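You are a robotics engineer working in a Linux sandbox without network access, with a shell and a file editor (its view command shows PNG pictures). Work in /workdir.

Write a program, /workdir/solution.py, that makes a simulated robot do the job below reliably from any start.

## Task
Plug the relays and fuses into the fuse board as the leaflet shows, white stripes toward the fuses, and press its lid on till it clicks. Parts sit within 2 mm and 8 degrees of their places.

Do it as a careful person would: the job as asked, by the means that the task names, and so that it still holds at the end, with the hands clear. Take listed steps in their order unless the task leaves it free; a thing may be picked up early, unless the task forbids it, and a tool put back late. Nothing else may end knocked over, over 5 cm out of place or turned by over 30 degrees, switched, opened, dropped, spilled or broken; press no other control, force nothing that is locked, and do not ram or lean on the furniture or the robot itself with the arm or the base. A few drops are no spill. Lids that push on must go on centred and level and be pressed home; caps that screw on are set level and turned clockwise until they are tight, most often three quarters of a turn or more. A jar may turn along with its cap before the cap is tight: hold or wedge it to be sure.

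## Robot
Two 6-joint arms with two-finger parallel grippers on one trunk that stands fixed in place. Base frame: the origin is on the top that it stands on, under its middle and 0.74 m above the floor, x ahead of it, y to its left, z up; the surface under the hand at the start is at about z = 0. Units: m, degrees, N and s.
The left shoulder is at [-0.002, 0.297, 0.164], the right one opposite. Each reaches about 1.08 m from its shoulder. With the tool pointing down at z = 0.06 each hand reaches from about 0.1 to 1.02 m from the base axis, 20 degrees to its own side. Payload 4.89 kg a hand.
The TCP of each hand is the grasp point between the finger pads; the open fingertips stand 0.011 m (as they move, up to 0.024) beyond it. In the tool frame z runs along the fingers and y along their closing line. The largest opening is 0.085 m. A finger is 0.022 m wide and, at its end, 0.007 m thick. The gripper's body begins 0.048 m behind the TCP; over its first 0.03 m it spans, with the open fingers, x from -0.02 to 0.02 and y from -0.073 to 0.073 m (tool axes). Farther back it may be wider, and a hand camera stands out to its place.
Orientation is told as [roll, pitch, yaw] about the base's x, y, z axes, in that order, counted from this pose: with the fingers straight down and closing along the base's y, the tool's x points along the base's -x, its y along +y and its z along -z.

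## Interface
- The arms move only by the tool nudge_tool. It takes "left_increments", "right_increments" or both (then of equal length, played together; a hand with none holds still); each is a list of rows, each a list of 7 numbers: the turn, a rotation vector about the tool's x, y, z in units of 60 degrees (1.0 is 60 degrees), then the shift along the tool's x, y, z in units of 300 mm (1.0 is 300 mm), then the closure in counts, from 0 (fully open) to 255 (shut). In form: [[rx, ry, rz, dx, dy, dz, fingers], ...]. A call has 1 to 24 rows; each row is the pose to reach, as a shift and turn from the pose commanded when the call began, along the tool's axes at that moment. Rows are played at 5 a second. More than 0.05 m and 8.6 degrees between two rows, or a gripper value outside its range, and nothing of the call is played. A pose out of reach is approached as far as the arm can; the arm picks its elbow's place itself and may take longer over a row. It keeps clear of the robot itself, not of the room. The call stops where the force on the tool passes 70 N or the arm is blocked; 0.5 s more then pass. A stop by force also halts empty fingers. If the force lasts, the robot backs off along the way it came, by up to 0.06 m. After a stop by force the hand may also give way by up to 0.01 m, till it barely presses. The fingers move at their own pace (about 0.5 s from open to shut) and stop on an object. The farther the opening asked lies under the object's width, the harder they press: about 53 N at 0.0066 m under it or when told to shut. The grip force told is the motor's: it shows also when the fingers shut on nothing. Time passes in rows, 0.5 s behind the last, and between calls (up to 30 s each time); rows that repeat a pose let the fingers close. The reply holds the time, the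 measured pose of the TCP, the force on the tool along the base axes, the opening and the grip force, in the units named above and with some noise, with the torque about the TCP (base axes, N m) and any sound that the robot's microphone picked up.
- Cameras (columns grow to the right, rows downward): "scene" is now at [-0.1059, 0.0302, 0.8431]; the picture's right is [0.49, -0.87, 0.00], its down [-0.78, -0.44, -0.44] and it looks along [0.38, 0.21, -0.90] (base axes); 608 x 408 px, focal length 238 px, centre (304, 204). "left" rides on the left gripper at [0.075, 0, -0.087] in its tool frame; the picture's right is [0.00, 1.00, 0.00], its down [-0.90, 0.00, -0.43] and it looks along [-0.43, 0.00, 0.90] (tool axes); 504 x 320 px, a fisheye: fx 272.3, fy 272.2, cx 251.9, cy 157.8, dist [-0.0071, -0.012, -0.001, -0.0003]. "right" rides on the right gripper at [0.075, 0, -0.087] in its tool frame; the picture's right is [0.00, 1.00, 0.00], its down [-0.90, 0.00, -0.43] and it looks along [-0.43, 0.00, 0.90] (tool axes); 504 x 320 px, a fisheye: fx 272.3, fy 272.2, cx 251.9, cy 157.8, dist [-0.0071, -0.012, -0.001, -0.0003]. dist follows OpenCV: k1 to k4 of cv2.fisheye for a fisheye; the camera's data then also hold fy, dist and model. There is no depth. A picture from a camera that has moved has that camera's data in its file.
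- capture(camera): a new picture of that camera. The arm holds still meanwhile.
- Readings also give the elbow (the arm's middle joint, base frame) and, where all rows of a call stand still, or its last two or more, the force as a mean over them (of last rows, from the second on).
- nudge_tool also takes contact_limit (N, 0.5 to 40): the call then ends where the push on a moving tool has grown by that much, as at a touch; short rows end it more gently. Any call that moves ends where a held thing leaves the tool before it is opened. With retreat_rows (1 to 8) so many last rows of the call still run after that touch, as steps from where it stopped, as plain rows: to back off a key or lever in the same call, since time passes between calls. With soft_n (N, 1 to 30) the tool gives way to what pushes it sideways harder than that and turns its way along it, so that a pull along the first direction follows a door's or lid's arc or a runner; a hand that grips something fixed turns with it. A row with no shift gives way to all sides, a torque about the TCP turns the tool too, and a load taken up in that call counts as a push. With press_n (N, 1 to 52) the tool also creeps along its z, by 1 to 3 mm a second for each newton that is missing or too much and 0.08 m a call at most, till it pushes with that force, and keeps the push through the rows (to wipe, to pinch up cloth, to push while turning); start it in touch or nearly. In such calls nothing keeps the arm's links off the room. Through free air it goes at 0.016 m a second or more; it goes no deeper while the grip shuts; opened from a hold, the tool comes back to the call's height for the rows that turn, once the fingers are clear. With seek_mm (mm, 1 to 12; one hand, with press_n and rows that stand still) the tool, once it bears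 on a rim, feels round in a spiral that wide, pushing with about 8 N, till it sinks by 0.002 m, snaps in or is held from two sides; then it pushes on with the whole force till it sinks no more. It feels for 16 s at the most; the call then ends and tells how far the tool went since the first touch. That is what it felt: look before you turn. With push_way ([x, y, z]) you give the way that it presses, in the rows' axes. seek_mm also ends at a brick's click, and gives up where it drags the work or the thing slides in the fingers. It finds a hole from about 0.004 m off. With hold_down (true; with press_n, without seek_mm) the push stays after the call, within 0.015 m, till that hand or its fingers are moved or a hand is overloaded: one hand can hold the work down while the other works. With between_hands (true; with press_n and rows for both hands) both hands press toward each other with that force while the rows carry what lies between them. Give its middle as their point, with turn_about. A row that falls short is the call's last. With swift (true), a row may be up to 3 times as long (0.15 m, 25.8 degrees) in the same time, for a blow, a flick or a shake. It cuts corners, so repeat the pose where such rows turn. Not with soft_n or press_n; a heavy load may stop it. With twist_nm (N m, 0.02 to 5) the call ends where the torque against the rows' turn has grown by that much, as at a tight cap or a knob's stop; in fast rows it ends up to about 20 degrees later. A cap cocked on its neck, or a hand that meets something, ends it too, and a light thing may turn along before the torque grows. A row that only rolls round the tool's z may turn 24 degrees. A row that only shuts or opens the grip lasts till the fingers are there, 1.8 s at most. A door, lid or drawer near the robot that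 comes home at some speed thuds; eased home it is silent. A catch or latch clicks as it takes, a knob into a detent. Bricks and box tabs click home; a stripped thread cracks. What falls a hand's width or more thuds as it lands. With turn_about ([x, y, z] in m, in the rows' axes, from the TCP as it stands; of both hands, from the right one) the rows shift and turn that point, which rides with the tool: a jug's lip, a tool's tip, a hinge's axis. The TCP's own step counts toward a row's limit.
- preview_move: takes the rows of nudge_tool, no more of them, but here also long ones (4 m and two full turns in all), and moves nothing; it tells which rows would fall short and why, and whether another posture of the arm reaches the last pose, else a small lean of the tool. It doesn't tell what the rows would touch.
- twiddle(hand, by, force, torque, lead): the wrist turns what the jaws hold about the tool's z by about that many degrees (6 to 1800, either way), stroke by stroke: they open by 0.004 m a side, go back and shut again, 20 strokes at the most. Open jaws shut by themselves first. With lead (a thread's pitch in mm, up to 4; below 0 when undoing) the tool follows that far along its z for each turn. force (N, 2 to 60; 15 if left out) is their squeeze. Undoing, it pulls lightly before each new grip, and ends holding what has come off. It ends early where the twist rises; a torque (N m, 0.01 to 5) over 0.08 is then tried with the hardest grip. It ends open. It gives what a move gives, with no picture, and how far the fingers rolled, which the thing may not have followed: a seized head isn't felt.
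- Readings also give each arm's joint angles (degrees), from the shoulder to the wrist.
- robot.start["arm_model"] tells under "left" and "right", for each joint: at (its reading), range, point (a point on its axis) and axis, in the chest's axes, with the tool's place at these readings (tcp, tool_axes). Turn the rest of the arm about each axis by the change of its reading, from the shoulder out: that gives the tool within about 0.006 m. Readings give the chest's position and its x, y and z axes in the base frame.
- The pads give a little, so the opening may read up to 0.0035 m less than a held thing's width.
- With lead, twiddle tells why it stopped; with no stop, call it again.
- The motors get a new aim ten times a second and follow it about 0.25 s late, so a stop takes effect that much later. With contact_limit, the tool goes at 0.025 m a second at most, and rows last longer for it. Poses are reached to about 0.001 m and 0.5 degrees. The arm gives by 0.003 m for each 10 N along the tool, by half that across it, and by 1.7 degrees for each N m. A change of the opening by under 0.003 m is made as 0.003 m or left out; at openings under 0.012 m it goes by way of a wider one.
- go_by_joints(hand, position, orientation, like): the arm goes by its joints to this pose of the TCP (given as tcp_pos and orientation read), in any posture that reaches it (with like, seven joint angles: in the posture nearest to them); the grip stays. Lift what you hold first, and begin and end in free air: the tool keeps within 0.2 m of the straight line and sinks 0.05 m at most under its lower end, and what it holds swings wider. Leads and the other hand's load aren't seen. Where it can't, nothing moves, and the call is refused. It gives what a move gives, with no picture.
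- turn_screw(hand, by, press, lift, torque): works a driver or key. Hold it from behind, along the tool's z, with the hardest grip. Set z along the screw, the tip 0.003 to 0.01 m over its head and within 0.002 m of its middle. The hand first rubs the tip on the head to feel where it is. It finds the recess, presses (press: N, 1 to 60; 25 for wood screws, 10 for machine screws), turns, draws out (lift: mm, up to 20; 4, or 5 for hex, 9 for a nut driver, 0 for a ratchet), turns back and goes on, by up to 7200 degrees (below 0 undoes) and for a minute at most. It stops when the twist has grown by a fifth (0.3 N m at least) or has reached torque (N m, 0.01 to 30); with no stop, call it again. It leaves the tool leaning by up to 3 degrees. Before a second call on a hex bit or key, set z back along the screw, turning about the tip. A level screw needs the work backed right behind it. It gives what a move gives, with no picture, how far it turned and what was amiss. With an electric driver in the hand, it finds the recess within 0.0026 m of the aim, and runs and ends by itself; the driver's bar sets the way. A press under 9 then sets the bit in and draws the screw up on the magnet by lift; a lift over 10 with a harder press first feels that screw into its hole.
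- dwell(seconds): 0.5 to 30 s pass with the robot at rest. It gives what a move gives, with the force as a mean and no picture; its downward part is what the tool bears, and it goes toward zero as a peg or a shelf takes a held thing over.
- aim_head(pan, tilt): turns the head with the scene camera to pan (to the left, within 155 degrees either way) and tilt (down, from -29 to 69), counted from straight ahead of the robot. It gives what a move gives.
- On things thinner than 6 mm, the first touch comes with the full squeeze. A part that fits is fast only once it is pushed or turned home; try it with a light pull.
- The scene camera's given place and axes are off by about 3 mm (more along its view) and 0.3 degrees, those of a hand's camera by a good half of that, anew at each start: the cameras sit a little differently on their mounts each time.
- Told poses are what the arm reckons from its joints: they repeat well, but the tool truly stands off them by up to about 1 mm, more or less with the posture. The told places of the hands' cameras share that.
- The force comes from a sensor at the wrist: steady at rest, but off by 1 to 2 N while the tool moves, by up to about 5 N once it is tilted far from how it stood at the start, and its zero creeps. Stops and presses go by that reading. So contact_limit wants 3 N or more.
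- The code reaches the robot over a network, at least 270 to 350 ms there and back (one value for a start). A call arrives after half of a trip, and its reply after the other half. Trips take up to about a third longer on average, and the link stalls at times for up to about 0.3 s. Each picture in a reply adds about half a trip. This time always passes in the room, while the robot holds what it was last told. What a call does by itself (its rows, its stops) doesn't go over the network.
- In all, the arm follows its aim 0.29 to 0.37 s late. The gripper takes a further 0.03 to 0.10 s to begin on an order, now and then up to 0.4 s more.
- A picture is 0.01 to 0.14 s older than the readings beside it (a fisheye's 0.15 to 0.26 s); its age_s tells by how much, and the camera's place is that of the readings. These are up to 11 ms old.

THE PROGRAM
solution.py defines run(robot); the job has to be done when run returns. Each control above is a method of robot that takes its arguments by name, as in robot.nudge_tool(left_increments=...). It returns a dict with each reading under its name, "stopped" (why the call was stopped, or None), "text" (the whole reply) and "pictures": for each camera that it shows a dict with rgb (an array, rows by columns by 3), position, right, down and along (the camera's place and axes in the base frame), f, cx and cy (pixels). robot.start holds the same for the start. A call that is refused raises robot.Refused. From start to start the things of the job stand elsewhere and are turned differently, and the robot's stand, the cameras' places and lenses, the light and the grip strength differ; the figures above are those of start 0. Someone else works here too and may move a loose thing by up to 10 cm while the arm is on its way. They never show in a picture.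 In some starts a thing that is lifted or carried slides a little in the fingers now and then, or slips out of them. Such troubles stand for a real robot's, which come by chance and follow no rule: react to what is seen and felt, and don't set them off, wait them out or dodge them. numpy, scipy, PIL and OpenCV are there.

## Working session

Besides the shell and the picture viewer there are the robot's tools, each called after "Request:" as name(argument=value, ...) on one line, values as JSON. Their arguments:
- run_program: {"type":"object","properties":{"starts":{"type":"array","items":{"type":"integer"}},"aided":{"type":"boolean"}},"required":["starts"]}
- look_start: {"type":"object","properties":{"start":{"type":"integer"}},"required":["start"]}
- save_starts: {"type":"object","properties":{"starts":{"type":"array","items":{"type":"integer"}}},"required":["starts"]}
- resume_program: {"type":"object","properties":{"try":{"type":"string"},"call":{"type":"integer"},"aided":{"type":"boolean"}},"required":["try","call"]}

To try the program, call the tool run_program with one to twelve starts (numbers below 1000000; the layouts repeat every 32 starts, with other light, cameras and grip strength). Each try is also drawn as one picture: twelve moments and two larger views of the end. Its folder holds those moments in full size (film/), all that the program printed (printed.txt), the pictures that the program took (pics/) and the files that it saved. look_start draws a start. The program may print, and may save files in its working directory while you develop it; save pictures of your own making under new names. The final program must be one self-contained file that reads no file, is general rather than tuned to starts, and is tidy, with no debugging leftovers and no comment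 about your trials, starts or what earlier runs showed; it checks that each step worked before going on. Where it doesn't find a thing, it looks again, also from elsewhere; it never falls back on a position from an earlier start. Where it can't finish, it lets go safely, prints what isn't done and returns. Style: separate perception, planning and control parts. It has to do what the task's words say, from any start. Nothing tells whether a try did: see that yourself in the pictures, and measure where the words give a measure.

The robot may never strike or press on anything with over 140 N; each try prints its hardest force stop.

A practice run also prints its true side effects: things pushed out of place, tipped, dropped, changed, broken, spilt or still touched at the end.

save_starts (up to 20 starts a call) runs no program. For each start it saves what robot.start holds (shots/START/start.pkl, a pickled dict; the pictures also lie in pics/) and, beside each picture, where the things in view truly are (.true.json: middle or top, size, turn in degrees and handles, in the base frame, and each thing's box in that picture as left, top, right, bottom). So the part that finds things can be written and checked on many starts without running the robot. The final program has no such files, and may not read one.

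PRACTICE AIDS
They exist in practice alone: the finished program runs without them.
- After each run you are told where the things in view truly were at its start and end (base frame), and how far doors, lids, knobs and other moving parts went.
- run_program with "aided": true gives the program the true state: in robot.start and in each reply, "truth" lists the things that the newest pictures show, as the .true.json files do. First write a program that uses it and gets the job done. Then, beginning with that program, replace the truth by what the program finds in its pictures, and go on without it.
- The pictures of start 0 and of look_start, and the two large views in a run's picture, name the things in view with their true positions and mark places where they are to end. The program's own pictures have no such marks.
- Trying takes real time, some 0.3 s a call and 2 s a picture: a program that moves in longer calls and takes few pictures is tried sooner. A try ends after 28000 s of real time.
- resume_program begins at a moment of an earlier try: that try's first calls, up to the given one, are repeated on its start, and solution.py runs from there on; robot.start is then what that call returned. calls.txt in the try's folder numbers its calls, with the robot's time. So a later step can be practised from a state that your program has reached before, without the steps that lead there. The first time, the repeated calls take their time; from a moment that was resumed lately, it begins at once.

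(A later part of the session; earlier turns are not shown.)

```bash
cd /workdir; cat src/50_plan.py src/60_arm.py
```

```text
# ----------------------------------------------------------------------------
# Planning: the arm's kinematics, clearances, routes and grips
# ----------------------------------------------------------------------------

READY = np.array([50.0, 0, 100, 100, 90, 50])
CRUISE = 0.085
SIDES = (turned(x=90), turned(x=-90), turned(y=90), turned(y=-90))
MAST_FOOT = Box(np.eye(4), np.array([-0.05, -0.03, 0]), np.array([0.08, 0.03, 0.115]))


class Chain:
    """One arm's six joints, as the robot describes them."""

    def __init__(self, start, side):
        model = {key: np.array(value, float) for key, value in start["arm_model"][side].items()}
        chest = pose_of(start["chest position"], np.transpose(start["chest axes"]))
        self.used = model["axis"].any(1)
        self.zero, self.range = model["at"][self.used], model["range"][self.used]
        self.points = carry(chest, model["point"][self.used])
        self.axes = unit(model["axis"][self.used] @ chest[:3, :3].T)
        self.home = chest @ pose_of(model["tcp"], Rotation.from_matrix(model["tool_axes"].T).as_matrix())

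    def links(self, angles):
        """The tool's pose, and a point on each joint's axis and its direction."""
        motion, points, axes = np.eye(4), [], []
        for point, axis, angle in zip(self.points, self.axes, angles - self.zero):
            points.append(carry(motion, point))
            axes.append(motion[:3, :3] @ axis)
            motion = motion @ shifted(*point) @ turned(*axis * angle) @ shifted(*-point)
        return motion @ self.home, np.array(points), np.array(axes)

    def solve(self, pose, angles=READY):
        """The angles that give this pose with the elbow up and the wrist unflipped, or None."""
        for _ in range(40):
            tool, points, axes = self.links(angles)
            miss = np.r_[pose[:3, 3] - tool[:3, 3], cv2.Rodrigues(pose[:3, :3] @ tool[:3, :3].T)[0].ravel()]
            if np.abs(miss).max() < 1e-4:
                angles = np.r_[angles[:5], (angles[5] + 180) % 360 - 180]
                within = np.all((angles > self.range[:, 0] + 4) & (angles < self.range[:, 1] - 4))
                return angles if within and 15 < angles[4] < 165 else None
            slopes = np.vstack([np.cross(axes, tool[:3, 3] - points).T, axes.T])
            change = np.degrees(np.linalg.solve(slopes.T @ slopes + 1e-5 * np.eye(6), slopes.T @ miss))
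            angles = angles + change * min(1, 20 / np.abs(change).max())
        return None

    def path(self, start, end, fineness=1):
        """Angles on the way from start to end, near enough to each other for a row each."""
        count = 1
        while True:
            steps = np.linspace(start, end, count + 1)
            poses = [self.links(angles)[0] for angles in steps]
            if all(rows_between(a, b, fineness) == 1 for a, b in zip(poses, poses[1:])):
                return list(steps[1:])
            count += 1 + count // 4

    def spheres(self, angles):
        """Middles and radii of spheres that hold the arm's links, the hand's body and its camera."""
        tool, (_, shoulder, elbow, wrist, bend, flange), _ = self.links(angles)
        across = unit(bend - wrist)
        limbs = [(shoulder, elbow + 0.13 * across, 0.06), (elbow + 0.13 * across, elbow, 0.06), (elbow, wrist, 0.045),
                 (wrist - 0.015 * across, bend, 0.043), (bend, flange, 0.043),
                 (flange, carry(tool, (0, 0, -0.115)), 0.042),
                 (carry(tool, (0.03, 0, -0.12)), carry(tool, (0.075, 0, -0.1)), 0.027)]
        return (np.vstack([np.linspace(a, b, 8) for a, b, _ in limbs]), np.repeat([r for _, _, r in limbs], 8))


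def rows_between(a, b, fineness=1):
    distance, angle = gap_between(a, b)
    return max(1, math.ceil(fineness * max(distance / 0.045, angle / 8)))


def straight(start, end, count):
    """Poses on the straight line from start to end."""
    step = step_between(start, end)
    return [start @ stepped(step * share) for share in np.arange(1, count + 1) / count]


def hand_points(opening, load=None):
    """Points that fill the fingers and the part they hold, in the tool's axes."""
    points = [box.points(0.006 if index < 4 else 0.016) for index, box in enumerate(finger_boxes(opening))]
    if load is not None:
        points.append(load.bounds().points(0.015))
    return np.vstack(points)


def clearances(chain, angles, hand, obstacles):
    """How far the arm at these angles, with these points of its hand, keeps off the bench and each box."""
    points, radii = chain.spheres(angles)
    points = np.vstack([points, carry(chain.links(angles)[0], hand)])
    radii = np.r_[radii, np.zeros(len(hand))]
    return np.array([(points[:, 2] - radii).min()] + [(box.distance(points) - radii).min() for box in obstacles])


def is_clear(chain, angles, hand, obstacles, least=0.0):
    return angles is not None and (clearances(chain, angles, hand, obstacles) > least).all()


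def lifted(pose, hand):
    """The pose, raised till the hand and its load are above all that lies on the bench."""
    return shifted(z=max(0, CRUISE - carry(pose, hand)[:, 2].min())) @ pose


def detours(start, end, rise):
    """Poses above the middle of the bench by way of which to go from start to end, the shortest way first."""
    height = max(start[2, 3], end[2, 3]) + rise
    places = grid_of((0.1, -0.18, height), (0.28, 0.24, height), 0.06)
    lengths = np.linalg.norm(places - start[:3, 3], axis=1) + np.linalg.norm(places - end[:3, 3], axis=1)
    turns = [straight(start, end, 2)[0], end, start]
    return [pose_of(place, turn[:3, :3]) for place in places[lengths.argsort()[:16]] for turn in turns]


def routes(chain, start, goal, hand, obstacles):
    """Clear paths of poses from start to goal: up, across and down; the direct one, then ever higher detours."""
    above = lifted(start, hand), lifted(goal, hand)
    ends = [chain.solve(pose) for pose in (start, *above, goal)]
    if any(angles is None for angles in ends):
        return
    least = np.minimum(clearances(chain, ends[0], hand, obstacles) - 2 * MM, 0)

    def along(stops, fineness=1):
        return [angles for a, b in zip(stops, stops[1:]) if np.abs(a - b).max() > 0.05
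                for angles in chain.path(a, b, fineness)]

    def passes(stops):
        return all(is_clear(chain, angles, hand, obstacles, least) for angles in stops) and all(
            is_clear(chain, angles, hand, obstacles, least) for angles in along(stops, 2))

    if not (passes(ends[:2]) and passes(ends[2:])):
        return
    for rise in (None, 0.0, 0.07, 0.16):
        ways = [[]] if rise is None else ([chain.solve(pose)] for pose in detours(*above, rise))
        way = next((way for way in ways if passes([ends[1], *way, ends[2]])), None)
        if way is not None:
            yield [chain.links(angles)[0] for angles in along(ends[:2] + way + ends[2:])][:-1] + [goal]


def above(part):
    """The part's pose, shifted along its most upright axis till fingers that held it would be clear of it."""
    up = nearest_axis(part.pose[2, :3])
    return part.pose @ shifted(*up * (part.grip.span(up) + 0.006))


def hold_on(shape, lean, side):
    """The tool's pose on a part: across its x, leaning about it, with the camera on the one side."""
    floor = {RELAY: 8 * MM, LARGE_FUSE: 5 * MM, SMALL_FUSE: 2.5 * MM, HANDLE: 3 * MM}[shape]
    aside = np.clip(lean / 30, -1, 1) * max(0, 8 * MM - shape.width / 2)
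    tool = (shifted(z=(floor + shape.height) / 2) @ turned(x=lean) @ shifted(y=aside)
            @ turned(z=90 * side) @ pose_of(axes=FINGERS_DOWN))
    lowest = carry(tool, [(x, 0, fingertip(shape.length)) for x in (-0.011, 0.011)])[:, 2].min()
    return tool @ shifted(z=(floor - lowest) / tool[2, 2])


def holds_on(part, base):
    """Ways to hold a standing part, the best first: upright, with the camera toward the arm's base."""
    seat = shifted(z=LID.height) if part.shape == LID else np.eye(4)
    near = -1 if carry(inverse(part.pose), base)[1] > 0 else 1
    ways = sorted(itertools.product((0, 8, -8, 16, -16, 24, -24, 32, -32), (near, -near)),
                  key=lambda way: abs(way[0]) + 28 * (way[1] != near))
    return [seat @ hold_on(part.grip, lean, side) for lean, side in ways]


def holds_between(part, attitude):
    """Ways to hold a fallen part, both as it lies and in this attitude; those with the least lean first.

    The fingers keep off what it lies on. In the new attitude they may come down just before the part does.
    """
    shape, ups = part.shape, np.array([part.pose[2, :3], attitude[2, :3]])
    floors = (corners_of(shape.low, shape.high) @ ups.T).min(0) + [0.5 * MM, -1.5 * MM]
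    holds = []
    for quarter, lean in itertools.product((0, 90, 180, 270), range(-180, 180, 15)):
        tool = shifted(*shape.middle) @ turned(z=quarter) @ turned(x=lean) @ turned(z=90) @ pose_of(axes=FINGERS_DOWN)
        width = shape.span(tool[:3, 1])
        pads = Box(tool @ shifted(z=0.005), np.array([-0.011, -width / 2, -0.038]), np.array([0.011, width / 2, 0]))
        for up, floor in zip(ups, floors):
            pads = pads.at(shifted(*up * max(0, floor - (pads.points(1.0) @ up).min())))
        held = (pads.distance(grid_of(shape.low, shape.high, MM)) <= 0).mean()
        if (ups @ tool[:3, 2]).max() < -0.45 and np.abs(ups @ tool[:3, 1]).max() < 0.5 and held > 0.18:
            holds.append(pads.pose @ shifted(z=-fingertip(width)))
    return sorted(holds, key=lambda hold: (ups @ hold[:3, 2]).max())


def resting(shape, attitude):
    """The pose in which a part rests on the origin in this attitude."""
    pose = attitude @ shifted(*-shape.middle)
    return shifted(z=-Part(shape, "", pose).foot) @ pose


def view_pose(point, yaw, distance, lean=0.0):
    """The tool's pose from which its camera sees this point well, from about this far under the TCP."""
    return shifted(*point) @ turned(z=yaw) @ pose_of(axes=FINGERS_DOWN) @ turned(y=lean) @ shifted(-0.015, 0, -distance)


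def views_of(point, yaws, distance):
    """Poses from which to look at a point, the best first."""
    return [view_pose(point, yaw, distance + extra, lean)
            for extra in (0, 0.04) for lean in (0, 15, -15, 28, -28) for yaw in yaws]


class World:
    """What is known to stand where."""

    def __init__(self):
        self.poses = {}
        self.loose = []
        self.seated = []

    def pose_of(self, thing):
        if thing not in self.poses:
            raise Trouble("it is nowhere to be seen")
        return self.poses[thing]

    def seat(self, part):
        """Notes that the part is home."""
        if part.shape == LID:
            self.poses[LID] = part.pose
        else:
            self.seated.append(part)

    def free_places(self):
        """Level poses at which there is room to set a part down; the roomiest first."""
        boxes = self.obstacles() + [BOARD.box(self.pose_of(BOARD)).grown(0.03)]
        spots = [*grid_of((0.08, -0.3, 0), (0.36, 0.3, 0), 0.04),
                 *(carry(self.poses[block], block.shape.height * UP) for block in BLOCKS if block in self.poses)]
        patch = grid_of((-0.04, -0.04, 0.003), (0.04, 0.04, 0.003), 0.01)
        spots = [spot for spot in spots if all(box.distance(spot + patch).min() > 0 for box in boxes)]
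        spots.sort(key=lambda spot: -min(box.distance(spot + 0.06 * UP) for box in boxes))
        return [level_pose(*spot, yaw) for spot in spots[:6] for yaw in range(0, 360, 45)]

    def screens(self, but=None):
        """Boxes round the relays and fuses."""
        return [part.box().grown(MM) for part in self.loose + self.seated if part is not but]

    def obstacles(self, but=None):
        """Boxes round all that the arm has to keep off, but for one part. The lid is handled above the low things."""
        def placed(boxes):
            return [box.at(self.poses[thing]) for thing in boxes if thing in self.poses for box in boxes[thing]]

        here, slope = np.eye(4), LEAFLET_FACE[3] - LEAFLET_FACE[0]
        face = shifted(LEAFLET_FACE[0, 0]) @ turned(y=np.degrees(np.arctan2(slope[0], slope[2])))
        tall = placed({WALL: [Box(here, (-2, -1, -1), (2, 0.005, 2))],
                       LEAFLET: [Box(face, (0, -0.21, 0), (0.1, 0.21, np.linalg.norm(slope))).grown(0.015)]})
        low = placed({BOARD: [BOARD.box(here)], **{block: [block.shape.box(here)] for block in BLOCKS},
                      LID: [LID.box(here).grown(0.004), HANDLE.box(shifted(z=LID.height)).grown(0.006)]})
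        if but is not None and but.shape == LID:
            return [MAST_FOOT, *tall]
        return [MAST_FOOT, *tall, *low, *self.screens(but)]

    def solids(self):
        """Boxes that hide what lies behind them."""
        return [box.grown(-MM) for box in self.obstacles()]

# ----------------------------------------------------------------------------
# Control: one arm
# ----------------------------------------------------------------------------

WIDE_OPEN = 0.085
GIVE = 0.37 * MM  # of the arm, for each newton along the tool
FOLDED = np.array([50.0, 0, 25, 25, 90, 50])
PARKED = np.array([90.0, 0, 25, 25, 90, 90])


class Arm:
    """Moves one arm, and keeps what is known of it: its readings, its aim, its load and its camera."""

    def __init__(self, robot, side):
        self.robot, self.side = robot, side
        self.chain = Chain(robot.start, side)
        self.base = self.chain.points[0]
        self.inward = 90 if side == "right" else -90
        self.read(robot.start)
        self.aim, self.closure = self.pose, 0.0
        self.load, self.origin, self.clicked = None, None, False
        self.mount = inverse(self.pose) @ View(robot.start["pictures"][side]).pose
        self.board = None

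    def read(self, reply):
        turn = Rotation.from_euler("xyz", reply[self.side + "_orientation"], degrees=True)
        self.pose = pose_of(reply[self.side + "_tcp_pos"], turn.as_matrix() @ FINGERS_DOWN)
        self.angles = np.array(reply[self.side + "_joint angles"])[self.chain.used]
        self.force = np.array(reply.get(self.side + "_mean force", reply[self.side + "_wrist_force"]))
        self.opening = reply[self.side + "_gripper_width"]

    @property
    def height(self):
        return self.pose[2, 3]

    def rows(self, poses):
        """The rows for these poses. Turns are counted on past a half turn."""
        steps = [np.zeros(6)]
        for pose in poses:
            step = step_between(self.aim, pose)
            other = np.r_[step[:3], step[3:] - 360 * unit(step[3:])]
            steps.append(min(step, other, key=lambda step: np.linalg.norm(step - steps[-1])))
        return {self.side + "_increments": [[*map(float, np.r_[step[3:] / 60, step[:3] / 0.3]), self.closure]
                                            for step in steps[1:]]}

    def play(self, poses, **options):
        """Plays one call's rows and gives the reply."""
        reply = self.robot.nudge_tool(**self.rows(poses), **options)
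        self.read(reply)
        self.clicked |= any(line.startswith("heard") and ("snap" in line or "click" in line)
                            for line in reply["text"].splitlines())
        self.aim = self.pose if reply["stopped"] or "press_n" in options else poses[-1]
        return reply

    def follow(self, poses, **options):
        """Goes along the poses through free air and comes to rest."""
        poses = poses + poses[-1:] * 2
        for first in range(0, len(poses), 24):
            stopped = self.play(poses[first:first + 24], **options)["stopped"]
            distance, angle = gap_between(self.aim, self.pose)
            if stopped or distance > 0.006 or angle > 2:
                self.aim = self.pose
                raise Trouble(f"the {self.side} arm did not get there: {stopped or 'it fell short'}")
        self.aim = self.aim @ stepped(0.3 * step_between(self.aim, self.pose))

    def slide(self, goal, pace=0.045, **options):
        """Goes straight to the goal, by at most `pace` a row."""
        count = max(rows_between(self.aim, goal), math.ceil(gap_between(self.aim, goal)[0] / pace))
        self.follow(straight(self.aim, goal, count), **options)

    def rise(self, height, pace=0.045):
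        self.slide(shifted(z=height) @ self.aim, pace)

    def settle(self, goal, **options):
        """Goes to the goal and takes out what is left of the miss across."""
        self.slide(goal, **options)
        for _ in range(2):
            miss = goal[:3, 3] - self.pose[:3, 3]
            trace("settle", miss * 1e3)
            if np.abs(miss[:2]).max() < 0.65 * MM:
                break
            self.play([shifted(*0.7 * miss[:2]) @ self.aim] * 2)

    def swing(self, *stops):
        """Goes through these joint angles."""
        start = self.chain.solve(self.aim, self.angles)
        stops = [self.angles if start is None else start, *stops]
        self.follow([self.chain.links(angles)[0] for a, b in zip(stops, stops[1:]) for angles in self.chain.path(a, b)])

    def reaches(self, poses):
        """Whether the robot expects to get along these poses without meeting itself."""
        some = poses[::-1][::math.ceil(len(poses) / 24)][::-1]
        try:
            return "every row is in reach" in self.robot.preview_move(**self.rows(some))["text"]
        except self.robot.Refused:
            return False

    def set_opening(self, opening):
        closure = float(np.clip(255 * (1 - opening / WIDE_OPEN), 0, 255))
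        if closure != self.closure:
            self.closure = closure
            self.play([self.aim] * 3)

    def holds(self):
        return self.closure == 255 and self.opening > 0.003

    def look(self):
        """A picture from the hand's camera, in which the fingers screen what is behind them."""
        picture = self.robot.capture(camera=self.side)["pictures"][self.side]
        return View(picture, self.pose @ self.mount,
                    [box.grown(MM).at(self.pose) for box in finger_boxes(self.opening)])

    def stow(self):
        """Folds the arm away over the things on the bench. One that points outward is first turned straight ahead."""
        self.rise(max(0, 0.42 - self.aim[2, 3]))
        turn = max(self.angles[0], 0)
        self.swing(np.r_[turn, self.angles[1:5], turn], np.r_[turn, FOLDED[1:5], turn], PARKED)

    def push(self, height, force=0.0):
        """Bears down so as to press with this force if the tool comes to a stop at this height."""
        below = shifted(z=height - force * GIVE - self.aim[2, 3]) @ self.aim
        self.play(straight(self.aim, below, math.ceil(gap_between(self.aim, below)[0] / 0.002 + 1e-6)) + [below] * 2)
        trace("push", round(force), round((self.height - height) * 1e3, 1), self.force, self.clicked)

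    def alight(self, goal):
        """Comes down to the goal, at which the fingers or the load may just touch what is under them."""
        self.settle(shifted(z=0.003) @ goal, pace=0.008)
        self.push(goal[2, 3], 2)
        self.ease()

    def lower(self):
        """Goes down till the load bears on something."""
        if self.force[2] < 4:
            self.play(straight(self.aim, shifted(z=-min(self.height, 0.4)) @ self.aim, 12), contact_limit=4)
        self.ease()

    def seek(self, force):
        """Feels round for the hole on whose rim the load bears, and pushes it in."""
        self.ease()
        self.play([self.aim] * 2, press_n=force, seek_mm=4, push_way=list(map(float, -UP @ self.aim[:3, :3])))
        trace("seek", self.pose[:3, 3] * 1e3, self.force, self.clicked)

    def ease(self):
        """Takes the push off."""
        self.play([shifted(z=self.height - self.aim[2, 3]) @ self.aim] * 3)

    def stands_pull(self):
        """Whether the load stays put under a light pull."""
        height = self.height
        self.push(height, -5)
        fast = self.height - height < 0.8 * MM
        self.ease()
        return fast
```

```bash
cd /workdir; cat src/70_job.py
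```

```text
# ----------------------------------------------------------------------------
# Control: getting about, looking, taking and setting down
# ----------------------------------------------------------------------------

class Hands:
    """The two arms, of which one works while the other stays parked."""

    def __init__(self, robot, world):
        self.world = world
        self.arms = {side: Arm(robot, side) for side in ("left", "right")}
        self.arm = None

    def route(self, goal, opening, then=(), but=None):
        """A clear path for the working arm to the goal, from which it also reaches `then`; or None."""
        arm = self.arm
        paths = routes(arm.chain, arm.aim, goal, hand_points(opening, arm.load), self.world.obstacles(but))
        return next((path for path in paths if arm.reaches(path + list(then))), None)

    def travel(self, goal):
        path = self.route(goal, self.arm.opening, but=self.arm.load)
        if path is None:
            raise Trouble("there is no clear way for the arm")
        self.arm.follow(path)

    def park(self):
        if self.arm is not None:
            self.travel(self.arm.chain.links(READY)[0])
            self.arm.swing(FOLDED, PARKED)
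            self.arm = None

    def use(self, side):
        if self.arm is not self.arms[side]:
            self.park()
            self.arm = self.arms[side]
            self.arm.swing(FOLDED, READY)

    def look_from(self, poses):
        """A picture from the first of these poses that the arm can get to, or None."""
        for pose in poses:
            path = self.route(pose, self.arm.opening)
            if path is not None:
                self.arm.follow(path)
                return self.arm.look()
        return None

    def look_around(self, point, stations):
        """Pictures of a point from stations, each a turn from the arm's inward yaw and a distance."""
        self.arm.set_opening(WIDE_OPEN)
        views = [self.look_from(views_of(point, self.arm.inward + turn + np.array([0, 20, -20]), distance))
                 for turn, distance in stations]
        if not any(views):
            raise OutOfReach("the arm can't get to where it would look from")
        return [view for view in views if view is not None]

    def sight(self, part, rise=0.0):
        """The part's exact pose, if it shows where it should be or up to `rise` above; else None."""
        views = self.look_around(carry(part.pose, part.shape.height * UP), [(-25, 0.08), (25, 0.07)])
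        return measure([view.behind(self.world.screens()) for view in views], part, MM, rise)

    def look_down(self):
        """A picture of the whole bench, from high above it."""
        arm = self.arm
        arm.set_opening(WIDE_OPEN)
        self.travel(pose_of((0.34, arm.base[1] / 4, 0.68), FINGERS_DOWN) @ turned(z=90) @ inverse(arm.mount))
        return arm.look()

    def has_room(self, part, hold, play):
        """Whether the arm can be at this hold on the part, with the fingers this much wider than it."""
        chain, hand = self.arm.chain, hand_points(part.grip.span(hold[:3, 1]) + play)
        return is_clear(chain, chain.solve(part.pose @ hold), hand, self.world.obstacles(but=part))

    def approach(self, part, hold, play):
        """A path to just above this hold on the part, or None."""
        opening = max(part.grip.span(hold[:3, 1]) + play, self.arm.opening)
        return self.route(above(part) @ hold, opening, [part.pose @ hold]) if self.has_room(part, hold, play) else None

    def take(self, part, hold, play, path):
        """Goes along the path, looks where the part is exactly, and closes the fingers on it."""
        arm, width = self.arm, part.grip.span(hold[:3, 1])
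        trace("hold", part.colour, tilt_of(part.pose @ hold @ pose_of(axes=FINGERS_DOWN)), yaw_of(part.pose @ hold @ pose_of(axes=FINGERS_DOWN)))
        arm.set_opening(width + play)
        arm.follow(path)
        pose = measure([arm.look().behind(self.world.screens(but=part))], part, 4 * MM)
        if pose is None:
            raise Trouble("it is no longer where it was")
        part.pose = pose
        if gap_between(arm.aim, above(part) @ hold)[0] > 0.002:
            arm.slide(above(part) @ hold)
        if part.stands:
            arm.settle(pose @ hold, contact_limit=6)
        else:
            arm.alight(pose @ hold)
        miss = step_between(inverse(hold), inverse(arm.pose) @ pose)
        arm.set_opening(0)
        if abs(arm.opening - width) > 0.002:
            raise Trouble("the fingers did not close on it")
        centred = miss * np.r_[1 - np.abs(hold[:3, 1]), np.abs(hold[:3, 1])]
        arm.load, arm.origin = replace(part, pose=inverse(hold) @ stepped(centred)), pose
        self.world.loose = [other for other in self.world.loose if other is not part]

    def grip(self, part, seat):
        """Grips a standing part in a way that also lets the arm set it down on the seat."""
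        for play, hold in itertools.product((0.012, 0.008), holds_on(part, self.arm.base)):
            path = self.has_room(replace(part, pose=seat), hold, 0.008) and self.approach(part, hold, play)
            if path:
                return self.take(part, hold, play, path)
        raise OutOfReach("the arm can't get a grip on it")

    def transfers(self, part, attitude, places):
        """Holds on a fallen part, each with a pose in this attitude at one of the places to which they can take it."""
        for hold in holds_between(part, attitude):
            ends = [replace(part, pose=shifted(z=2 * MM) @ place @ attitude) for place in places]
            ends = [end for end in ends if self.has_room(part, hold, 0.008) and self.has_room(end, hold, 0.008)]
            if ends and self.approach(part, hold, 0.008):
                yield from ((hold, shifted(z=-2 * MM) @ end.pose) for end in ends if self.approach(end, hold, 0.008))

    def right(self, part, pocket):
        """Sets a fallen part upright: in this pocket, or with none on a free place. Gives it as it then is.

        Where one move won't do that, it is laid on its side at a place from which one will.
        """
        places, shape = self.world.free_places(), part.shape
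        goal = (resting(shape, turned()), places) if pocket is None else (turned(), [pocket, pocket @ turned(z=180)])
        by_way = ((hold, pose) for side in SIDES for hold, pose in self.transfers(part, resting(shape, side), places)
                  if any(self.transfers(replace(part, pose=pose), *goal)))
        for hold, pose in itertools.chain(self.transfers(part, *goal), by_way):
            trace("transfer", pose[:3, 3] * 1e3, pose[2, :3], tilt_of(pose @ hold @ pose_of(axes=FINGERS_DOWN)))
            self.take(part, hold, 0.008, self.approach(part, hold, 0.008))
            return self.set_down(pose)
        raise OutOfReach("the arm can't get a grip on it where it fell")

    def bring_over(self, seat, clearance):
        """Carries the load to above the seat and looks whether it slid. Gives the tool's pose for seating it."""
        arm = self.arm
        arm.rise(arm.load.shape.pins + 0.008, pace=0.005)
        self.travel(shifted(z=clearance) @ seat @ inverse(arm.load.pose))
        if not arm.holds():
            raise Trouble("it slipped out of the fingers")
        pose = arm.pose @ arm.load.pose
        arm.load.pose = inverse(arm.pose) @ shifted(z=-slide_of(arm.look(), replace(arm.load, pose=pose))) @ pose
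        return seat @ inverse(arm.load.pose)

    def enter(self, goal, depth, force):
        """Sets the load into an opening of this depth. Only where it is in does it give way to a push."""
        arm = self.arm
        rim = goal[2, 3] + depth
        arm.settle(shifted(z=depth + 0.002) @ goal, pace=0.008)
        arm.push(rim, 12)
        touch = arm.height

        def entered():
            return arm.clicked or touch - arm.height > 0.9 * MM or rim - arm.height > 3.8 * MM

        if not entered():
            arm.push(touch, 22)
        if not entered():
            arm.seek(force)
        if not entered():
            raise Trouble("it does not find its way in")

    def press_home(self, goal):
        arm = self.arm
        for force in (18, 28, 38, 48, 56):
            was_clicked = arm.clicked
            if was_clicked and arm.height - goal[2, 3] < 0.6 * MM:
                break
            arm.push(goal[2, 3], force)
            if was_clicked or arm.force[2] > 50:
                break
        arm.ease()
        if not arm.clicked and not (arm.height - goal[2, 3] < MM and arm.stands_pull()):
            raise Trouble("it does not click home")

    def let_go(self, pose):
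        """Opens the fingers and draws them off the load, which stays at this pose. Gives it as a part."""
        arm = self.arm
        part, arm.load = replace(arm.load, pose=pose), None
        arm.set_opening(arm.opening + 0.008)
        arm.rise(0.03, pace=0.01)
        return part

    def plug(self, socket):
        """Pushes the load home in the socket, lets go of it and checks that it sits there. Gives it as a part."""
        arm, seat = self.arm, self.arm.board @ socket.place
        arm.clicked, goal = False, seat @ inverse(arm.load.pose)
        if gap_between(arm.pose, goal)[0] > socket.depth - MM:
            goal = self.bring_over(seat, socket.depth + (0.035 if socket.shape == LID else 0.012))
            self.enter(goal, socket.depth, 45 if socket.shape in (RELAY, LID) else 31)
        self.press_home(goal)
        part = self.let_go(seat)
        if measure([arm.look().behind(self.world.screens())], part, MM) is None and self.sight(part) is None:
            raise Trouble("it does not show in its place")
        return part

    def set_down(self, seat):
        """Sets the load down in a pocket or on a level top. Gives it as a part."""
        arm, pins = self.arm, self.arm.load.shape.pins
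        arm.clicked, goal = False, self.bring_over(seat, pins + 0.012)
        if pins and any(box.distance(carry(seat, -pins / 2 * UP)) < 0 for box in self.world.obstacles()):
            self.enter(goal, pins, 12)
            arm.push(goal[2, 3], 2)
            arm.ease()
        else:
            arm.alight(goal)
        return self.let_go(seat)

    def clear(self):
        """After a trouble: puts back what is still held, and draws the fingers off whatever they were at.

        What has once failed to go back is lowered onto whatever is under it.
        """
        arm = self.arm
        if arm is None:
            return
        arm.aim = arm.pose
        if arm.load is not None and arm.holds():
            origin, arm.origin = arm.origin, None
            if origin is not None:
                self.set_down(origin)
            else:
                arm.lower()
        arm.load = None
        if arm.height < 0.12:
            arm.set_opening(arm.opening + 0.006)
            arm.rise(0.04, pace=0.01)


# ----------------------------------------------------------------------------
# The job
# ----------------------------------------------------------------------------

HEAD_AIMS = ((0, 69), (20, 62), (-20, 62))
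LOOK_TURNS = (0, 0, 60, -60, 0)  # one for each attempt at a step


class Job:
    """The steps of the job, and how to go on after a trouble."""

    def __init__(self, robot):
        self.robot = robot
        self.world = World()
        self.hands = Hands(robot, self.world)
        self.scene_error = np.eye(4)
        self.pockets = {}
        self.muddled, self.retries = False, 0

    def overview(self, source):
        """A view of the whole bench: from the head at an aim, or from high up with the camera of one side's hand."""
        if source in self.hands.arms:
            self.hands.use(source)
            return self.hands.look_down()
        self.hands.park()
        self.robot.aim_head(pan=source[0], tilt=source[1])
        view = View(self.robot.capture(camera="scene")["pictures"]["scene"])
        view.pose = inverse(self.scene_error) @ view.pose
        return view

    def survey(self):
        """Finds the large things, from one place after the other. Each further attempt begins elsewhere."""
        sources, found, poses = HEAD_AIMS + tuple(self.hands.arms), {}, self.world.poses
        bases = [shifted(*arm.base) for arm in self.hands.arms.values()]
        for source in sources[self.retries:] + sources[:self.retries]:
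            found = find_things(self.overview(source), bases, poses.get(BOARD), source in HEAD_AIMS) | found
            poses.update(found)
            if all(thing in found for thing in (BOARD, LID, *BLOCKS)) and LEAFLET in poses:
                break
        self.world.loose = []

    def measure_board(self):
        """Finds the board's slots with the working arm's camera, and how far off the scene camera is."""
        arm, poses = self.hands.arm, self.world.poses
        board = self.world.pose_of(BOARD)
        views = self.hands.look_around(carry(board, BOARD.height * UP),
                                       [(-2 * arm.inward, 0.08), (-arm.inward, 0.08), (0, 0.1), (0, 0.05)])
        top, correction, support = calibrate([view.behind(self.world.screens()) for view in views], board)
        if support < 0.75:
            del poses[BOARD]
            raise Trouble("the board's slots don't show where they should")
        arm.board, arm.mount = top, arm.mount @ correction
        error = shifted(*board[:2, 3] - top[:2, 3])
        self.scene_error = error @ self.scene_error
        poses.update({thing: inverse(error) @ pose for thing, pose in poses.items()})
        poses[BOARD] = top @ shifted(z=-BOARD.height)

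    def with_either_arm(self, pose, step):
        """Does a step at this pose with the arm that reaches across to it, or else with the other."""
        sides = ("right", "left") if pose[1, 3] > 0 else ("left", "right")
        for side in sides:
            self.hands.use(side)
            if self.hands.arm.board is None:
                self.measure_board()
            try:
                return step()
            except OutOfReach:
                if side == sides[-1]:
                    raise

    def look_at(self, thing, height, model):
        """Measures a block or the lid with a hand camera, and gives the pictures."""
        pose, turn = self.world.pose_of(thing), LOOK_TURNS[self.retries]
        views = self.with_either_arm(pose, lambda: self.hands.look_around(
            carry(self.world.poses[thing], height * UP), [(turn - 25, 0.12), (turn + 25, 0.1)]))
        fit = fit_outline(views, model, self.world.poses[thing])
        trace("locate", fit.pose[:2, 3] * 1e3, yaw_of(fit.pose), fit.support)
        if fit.support < 0.5:
            raise Trouble("it is no longer where it was")
        self.world.poses[thing] = fit.pose
        return views

    def find_in_block(self, socket):
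        """A part for this socket from those that stand in its block; None if one of its kind is astray."""
        world, block = self.world, block_of(socket)
        if not any(part.suits(socket) for part in world.loose):
            views = self.look_at(block, block.shape.height, outline_model(block.shape))
            world.loose = [part for part in read_pockets(views, block, world.poses[block]) if part is not None]
            trace("parts", [(p.colour, round(p.shape.length * 1e3), round(yaw_of(p.pose))) for p in world.loose])
        if self.retries:
            world.loose = [part for part in world.loose if not part.suits(socket) or self.hands.sight(part) is not None]
        if sum(part.suits(socket) for part in world.loose + world.seated) < number_like(socket):
            return None
        part = next(part for part in world.loose if part.suits(socket))
        self.pockets[socket] = inverse(world.poses[block]) @ part.pose
        return part

    def look_at_stray(self, socket, point):
        """The socket's part, if it lies at this point; else None."""
        turn = LOOK_TURNS[self.retries] / 3
        views = self.hands.look_around(point, [(turn + step, 0.08) for step in (-75, -25, 25, 75)])
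        return fit_stray([view.behind(self.world.solids()) for view in views], socket.shape, socket.colour, point)

    def seek_stray(self, socket):
        """Seeks the socket's part along the way from its block to the board."""
        turn = LOOK_TURNS[self.retries] / 2
        way = np.linspace(*(self.world.pose_of(thing)[:3, 3] for thing in (block_of(socket), BOARD)), 3)
        views = [view.behind(self.world.solids())
                 for point in way for view in self.hands.look_around(point, [(turn - 35, 0.16), (turn + 35, 0.16)])]
        for point in spot_patches(views, socket.shape, socket.colour, 8):
            pose, score = fit_body(views, socket.shape, socket.colour, point)
            trace("patch", point * 1e3, score)
            part = self.look_at_stray(socket, carry(pose, socket.shape.middle)) if score > 1 else None
            if part is not None:
                return part
        raise Trouble("it is nowhere to be seen")

    def recover(self, socket):
        """Finds a part that has fallen and gets it to stand: a relay on its pins, a fuse in its pocket."""
        block = self.world.pose_of(block_of(socket))
        if not self.retries or not (socket.shape.keyed or socket in self.pockets):
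            raise Trouble("it is not in its block")
        pocket = None if socket.shape.keyed else block @ self.pockets[socket]
        part = self.with_either_arm(block, lambda: self.seek_stray(socket))
        for _ in range(4):
            trace("lies", part.middle * 1e3, part.pose[2, :3])
            if part.stands:
                return part
            part = self.with_either_arm(block, lambda: self.hands.right(part, pocket))
            if part.stands and pocket is not None and self.hands.sight(part) is not None:
                return part
            part = self.look_at_stray(socket, part.middle)
            if part is None:
                break
        raise Trouble("it does not come to stand")

    def find_fallen_lid(self):
        """Seeks the lid along its way to the board."""
        pose = self.world.pose_of(LID)
        way = [pose, *straight(pose, self.world.pose_of(BOARD), 6)]
        stations = [(-share * self.hands.arm.inward, 0.16) for share in (0, 0.5, 1, 1.5)]
        fit = fit_fallen_lid(self.hands.look_around(carry(way[3], LID.height * UP), stations), way)
        trace("fallen lid", carry(fit.pose, 0.032 * UP), yaw_of(fit.pose), tilt_of(fit.pose), fit.support)
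        if fit.support < 0.45:
            raise Trouble("it is nowhere to be seen")
        self.world.poses[LID] = fit.pose

    def find_lid(self):
        try:
            self.look_at(LID, LID.height, lid_model)
        except Trouble:
            if not self.retries:
                raise
            self.with_either_arm(self.world.pose_of(LID), self.find_fallen_lid)
        return Part(LID, LID_SOCKET.colour, self.world.poses[LID])

    def find_in_socket(self, socket):
        """The part that a broken-off attempt has left standing in this socket, or None."""
        def step():
            seat = self.hands.arm.board @ socket.place
            return self.hands.sight(Part(socket.shape, socket.colour, seat), socket.depth)

        pose = self.with_either_arm(self.world.pose_of(BOARD), step) if self.retries else None
        return None if pose is None else Part(socket.shape, socket.colour, pose)

    def fill(self, socket):
        """Finds the socket's part, takes it there and pushes it home."""
        def grip():
            seat = self.hands.arm.board @ socket.place
            if not part.shape.keyed and part.pose[:3, 0] @ seat[:3, 0] < 0:
                part.pose = part.pose @ turned(z=180)
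            self.hands.grip(part, seat)

        part = self.find_in_socket(socket)
        if part is None:
            part = self.find_lid() if socket.shape == LID else self.find_in_block(socket) or self.recover(socket)
        self.with_either_arm(part.pose, grip)
        self.world.seat(self.hands.plug(socket))

    def attempt(self, name, step, *arguments):
        """Does a step. After a trouble it frees the hand, looks anew at the bench and tries again."""
        trace("step", name)
        for retries in range(len(LOOK_TURNS)):
            self.retries = retries
            try:
                if self.muddled:
                    self.hands.clear()
                    self.survey()
                    self.muddled = False
                step(*arguments)
                return True
            except (Trouble, self.robot.Refused) as trouble:
                trace("TROUBLE", trouble)
                self.muddled, reason = True, trouble
        print(f"Not done: {name} ({reason}).")
        return False

    def begin(self):
        for arm in self.hands.arms.values():
            arm.stow()

    def run(self):
        if not self.attempt("the job", self.begin):
            return
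        filled = []
        for sockets in (RELAY_SOCKETS, FUSE_SOCKETS, [LID_SOCKET]):
            if LID_SOCKET in sockets and not all(filled):
                print("Not done: the lid (parts are missing under it).")
                break
            self.attempt("looking over the bench", self.survey)
            filled += [self.attempt(f"the {socket.name}", self.fill, socket) for socket in sockets]
        self.attempt("parking the arm", self.hands.park)


def run(robot):
    Job(robot).run()
```

```bash
cd /workdir; cat dev/collect.py; echo -------; cat dev/u9.py; echo -------; cat dev/samples.py; echo ------; cat dev/tail.py; echo -----; cat dev/two.sh dev/rep.sh dev/mkdrop.sh; echo ----; cat dev/drop.py; ls runs | tail -20
```

```text
# ---- drop collection (development only)
_RNG = np.random.default_rng()
_CUR = {}
def _truth():
    return [r for n, k, r in _LOG if isinstance(r, dict) and r.get('truth')][-1]['truth']
def inject_drop(self, goal, share):
    arm = self.arm
    path = self.route(goal, arm.opening, but=arm.load)
    k = int(share * (len(path) - 2))
    path = path[:k + 3][:22]
    rows = arm.rows(path + path[-1:] * 2)
    arm.closure = float(255 * (1 - (arm.opening + 0.012) / WIDE_OPEN))
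    for row in rows[arm.side + '_increments'][k:]: row[6] = arm.closure
    arm.read(arm.robot.nudge_tool(**rows)); arm.aim = path[-1]
    trace('INJECT drop', arm.load.colour, arm.load.shape.length, share, k, path[k][:3, 3])
class Dropped(Exception): pass
_travel = Hands.travel
def travel(self, goal):
    if self.arm.load is None or not _CUR.get('drop'):
        return _travel(self, goal)
    _CUR['drop'] = False
    inject_drop(self, goal, _RNG.uniform(0, 0.95))
    raise Dropped()
Hands.travel = travel
_fill = Job.fill
def fill(self, socket):
    if socket.shape == LID: return
    _CUR['drop'] = _RNG.uniform() < 0.75
    try:
        return _fill(self, socket)
    except Dropped:
        pass
    hands, arm = self.hands, self.hands.arm
    part, origin, arm.load = arm.load, arm.origin, None
    hands.clear()
    block = next(block for block in BLOCKS if socket in block.sockets)
    a, b = self.world.poses[block][:3, 3], self.world.poses[BOARD][:3, 3]
    first = len(_LOG); seen = {}
    name = ('' if socket.shape == RELAY else 'large ' if socket.shape == LARGE_FUSE else 'small ') + socket.colour + (' relay' if socket.shape == RELAY else ' fuse')
    found = []
    for point in np.linspace(a, b, 3):
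        try: hands.look_around(point, [(-35, 0.16), (35, 0.16)])
        except Trouble as e: trace('no view', e)
    second = len(_LOG)
    for n, k, r in _LOG[first:]:
        if n == 'capture':
            for t in r.get('truth', []):
                others = [carry(p.pose, (0, 0, .007)) for p in self.world.loose + self.world.seated if p.suits(socket)] + _CUR.get(name, [])
                if t['name'] == name and all(np.linalg.norm(np.array(t['centre']) - o) > 0.01 for o in others): found.append(t)
    if found:
        t = found[-1]; _CUR[name] = [np.array(t['centre'])]
        try: hands.look_around(np.array(t['centre']), [(-90, 0.08), (-30, 0.08), (30, 0.08), (90, 0.08)])
        except Trouble as e: trace('no view', e)
    trace('SAMPLE', repr(dict(name=name, first=first, second=second, last=len(_LOG), truth=found[-1] if found else None, origin=origin.tolist(),
          poses={('board' if k == BOARD else 'lid' if k == LID else 'relays' if k == RELAY_BLOCK else 'fuses' if k == FUSE_BLOCK else k): v.tolist() for k, v in self.world.poses.items()},
          loose=[(p.shape.length, p.colour, p.pose.tolist()) for p in self.world.loose], seated=[(p.shape.length, p.colour, p.pose.tolist()) for p in self.world.seated])))
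Job.fill = fill
-------
exec(open('/workdir/dev/samples.py').read())
import time
F={**load('/tmp/fits0.pkl'),**load('/tmp/fits1.pkl')}
S=[(n,s) for n,s in enumerate(samples()) if F.get(n) is not None][int(sys.argv[1])::2]
class Fake:
    def __init__(s,start): s.start=start
def trace(*w):
    if w[0]=='transfer': T.append('%s up %s tilt %.0f'%(w[1].round(),w[2].round(1),w[3]))
for n,s in S:
    t0=time.time(); T=[]; h=Hands(Fake(s['run'].start),s['world']); part=Part(s['shape'],s['colour'],F[n])
    if part.stands: print(n,s['id'],'stands'); continue
    calls=[0]
    def reaches(self,poses): calls[0]+=1; return True
    Arm.reaches=reaches
    h.take=lambda part,hold,play,path: T.append('pick %.0f'%tilt_of(part.pose@hold@pose_of(axes=FINGERS_DOWN)))
    h.set_down=lambda pose: Part(part.shape,part.colour,pose)
    for side in (('right','left') if s['shape'].keyed else ('left','right')):
        h.arm=h.arms[side]; h.arm.aim=h.arm.chain.links(READY)[0]; h.arm.opening=0.085
        try:
            while not part.stands: part=h.right(part,None if s['shape'].keyed else np.array(s['origin']))
            break
        except OutOfReach: T.append(side+' NO')
    print(n,s['id'],s['truth']['centre'],s['truth']['tilt'],len(s['world'].free_places())//8,T,calls,'%.0f s'%(time.time()-t0),flush=True)
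-------
exec(open('/workdir/dev/rp.py').read())
SHAPES={round(s.length,4):s for s in (RELAY,LARGE_FUSE,SMALL_FUSE)}
KEYS={'board':BOARD,'lid':LID,'relays':RELAY_BLOCK,'fuses':FUSE_BLOCK}
def samples(run='036'):
    for d in sorted(glob.glob('/workdir/runs/'+run+'_*')):
        r=Run(os.path.basename(d))
        for l in r.trace:
            if ' SAMPLE ' in l:
                s=eval(l.split(' SAMPLE ',1)[1]); w=World()
                w.poses={KEYS.get(k,k):np.array(v) for k,v in s['poses'].items()}
                w.loose,w.seated=([Part(SHAPES[round(a,4)],b,np.array(c)) for a,b,c in s[k]] for k in ('loose','seated'))
                n=s['name'].split(); s['shape']=RELAY if n[-1]=='relay' else LARGE_FUSE if n[0]=='large' else SMALL_FUSE; s['colour']=n[-2]
                s['world']=w; s['run']=r; s['id']=d[-3:]+':'+s['name']
                s['wide']=[i for i in r.caps() if s['first']<=i<s['second']]; s['close']=[i for i in r.caps() if s['second']<=i<s['last']]
                yield s
------


# ---- development harness
import pickle, time, traceback
np.set_printoptions(precision=2, suppress=True, linewidth=200)
_LOG = []
_OUT = []
def trace(*what):
    _OUT.append('[%d] ' % len(_LOG) + ' '.join('%.3f' % w if isinstance(w, (float, np.floating)) and abs(w) > 0.1 else '%.4f' % w if isinstance(w, (float, np.floating)) else str(w) for w in what))
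class _Recorder:
    def __init__(self, robot):
        self.robot, self.start, self.Refused = robot, robot.start, robot.Refused
    def __getattr__(self, name):
        def call(**kw):
            began = time.time()
            try:
                reply = getattr(self.robot, name)(**kw)
            except self.Refused as e:
                _LOG.append((name, kw, str(e))); trace('REFUSED', name, str(e)[:200]); raise
            kept = dict(reply, real=time.time() - began, clock=began)
            if kept.get('pictures'):
                kept['pictures'] = {c: dict(p, rgb=cv2.imencode('.png', p['rgb'])[1]) for c, p in kept['pictures'].items()}
            _LOG.append((name, kw, kept))
            tail = reply['text'].split('head pan')[-1].split('\n')[1:] if 'head pan' in reply['text'] else []
            if reply['stopped'] or (tail and tail != ['heard: snap']): trace('REPLY', name, reply['stopped'], tail)
            return reply
        return call
_run = run
def run(robot):
    began = time.time()
    try:
        _run(_Recorder(robot))
    except Exception:
        _OUT.append(traceback.format_exc()); print(traceback.format_exc()[-300:])
    finally:
        pickle.dump((robot.start, _LOG), open('log.pkl', 'wb'))
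        open('trace.txt', 'w').write('\n'.join(_OUT) + '\nreal %.0f s\n' % (time.time() - began))
-----
#!/bin/sh
cd /workdir; (OMP_NUM_THREADS=1 timeout 560 python $1 0 $2 > /tmp/a.txt 2>&1 &  OMP_NUM_THREADS=1 timeout 560 python $1 1 $2 > /tmp/b.txt 2>&1; wait); sort -n /tmp/a.txt /tmp/b.txt
#!/bin/sh
# summary of a batch's traces
cd /workdir/runs
grep -H -E "TROUBLE|seek \[|REFUSED|Traceback|Error" $1*/trace.txt | sed 's/.trace.txt//' | cut -c1-130
grep -H " slide " $1*/trace.txt | awk '{ if ($3>1.6 || $3<-1.6) printf "%s %s; ", $1, $3 }' | sed 's/.trace.txt//g; s/[0-9]*_start//g'; echo
#!/bin/sh
cd /workdir; python - "$1" <<'PY'
import sys
open('tmp/drop_now.py','w').write(open('dev/drop.py').read().replace('__ARGS__',sys.argv[1]))
PY
./mk.sh tmp/drop_now.py
----

# ---- lid drop test (development only)
SOURCE, DROPS, COLLECT = __ARGS__
_travel = Hands.travel
def travel(self, goal):
    arm = self.arm
    if arm.load is None or not DROPS or gap_between(goal, arm.aim)[0] < 0.1 or abs(carry(goal, arm.load.pose[:3, 3])[2]) < 0.04:
        return _travel(self, goal)
    share = DROPS.pop(0)
    path = self.route(goal, arm.opening, but=arm.load)
    flat = np.array([np.linalg.norm(p[:2, 3] - arm.aim[:2, 3]) for p in path]) / np.linalg.norm(goal[:2, 3] - arm.aim[:2, 3])
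    k = int(np.argmin(np.abs(flat - share) + 1e-3 * np.arange(len(flat))))
    path = path[:k + 2]
    rows = arm.rows(path + path[-1:] * 2)
    for row in rows[arm.side + '_increments'][k:]: row[6] = 190.0
    arm.read(arm.robot.nudge_tool(**rows)); arm.aim = path[-1]
    arm.play([arm.aim] * 3)
    trace('INJECT drop', share, flat[k], arm.pose[:3, 3])
    raise Trouble('injected drop')
Hands.travel = travel
def _run(robot):
    now = robot.start
    robot.start = pickle.load(open('/workdir/runs/' + SOURCE + '/log.pkl', 'rb'))[0]
    job = Job(robot)
    for arm in job.hands.arms.values():
        arm.read(now); arm.aim = arm.pose; arm.closure = float(255 * (1 - arm.opening / WIDE_OPEN))
    job.attempt('survey', job.survey)
    top = job.world.poses[BOARD] @ shifted(z=BOARD.height)
    job.world.seated = [Part(s.shape, s.colour, top @ s.place) for s in RELAY_SOCKETS + FUSE_SOCKETS]
    job.hands.use('right')
    seated, job.world.seated = job.world.seated, []
    global calibrate
    first = pickle.load(open('/workdir/runs/' + SOURCE + '/cal.pkl', 'rb'))
    for side, arm in job.hands.arms.items():
        arm.mount, arm.board = first[0][side], first[1][side]
    top = first[1]['right']; job.world.poses[BOARD] = top @ shifted(z=-BOARD.height)
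    job.world.seated = [Part(s.shape, s.colour, top @ s.place) for s in RELAY_SOCKETS + FUSE_SOCKETS]
    job.attempt('the lid', job.fill, LID_SOCKET)
    job.attempt('parking', job.hands.park)
    robot.aim_head(pan=0, tilt=69); robot.capture(camera='scene')
033_start102
034_start20
034_start21
034_start22
034_start23
034_start24
034_start25
034_start26
034_start27
034_start28
034_start29
034_start30
034_start31
035_start25
036_start113
036_start114
036_start115
036_start116
036_start117
036_start118
```

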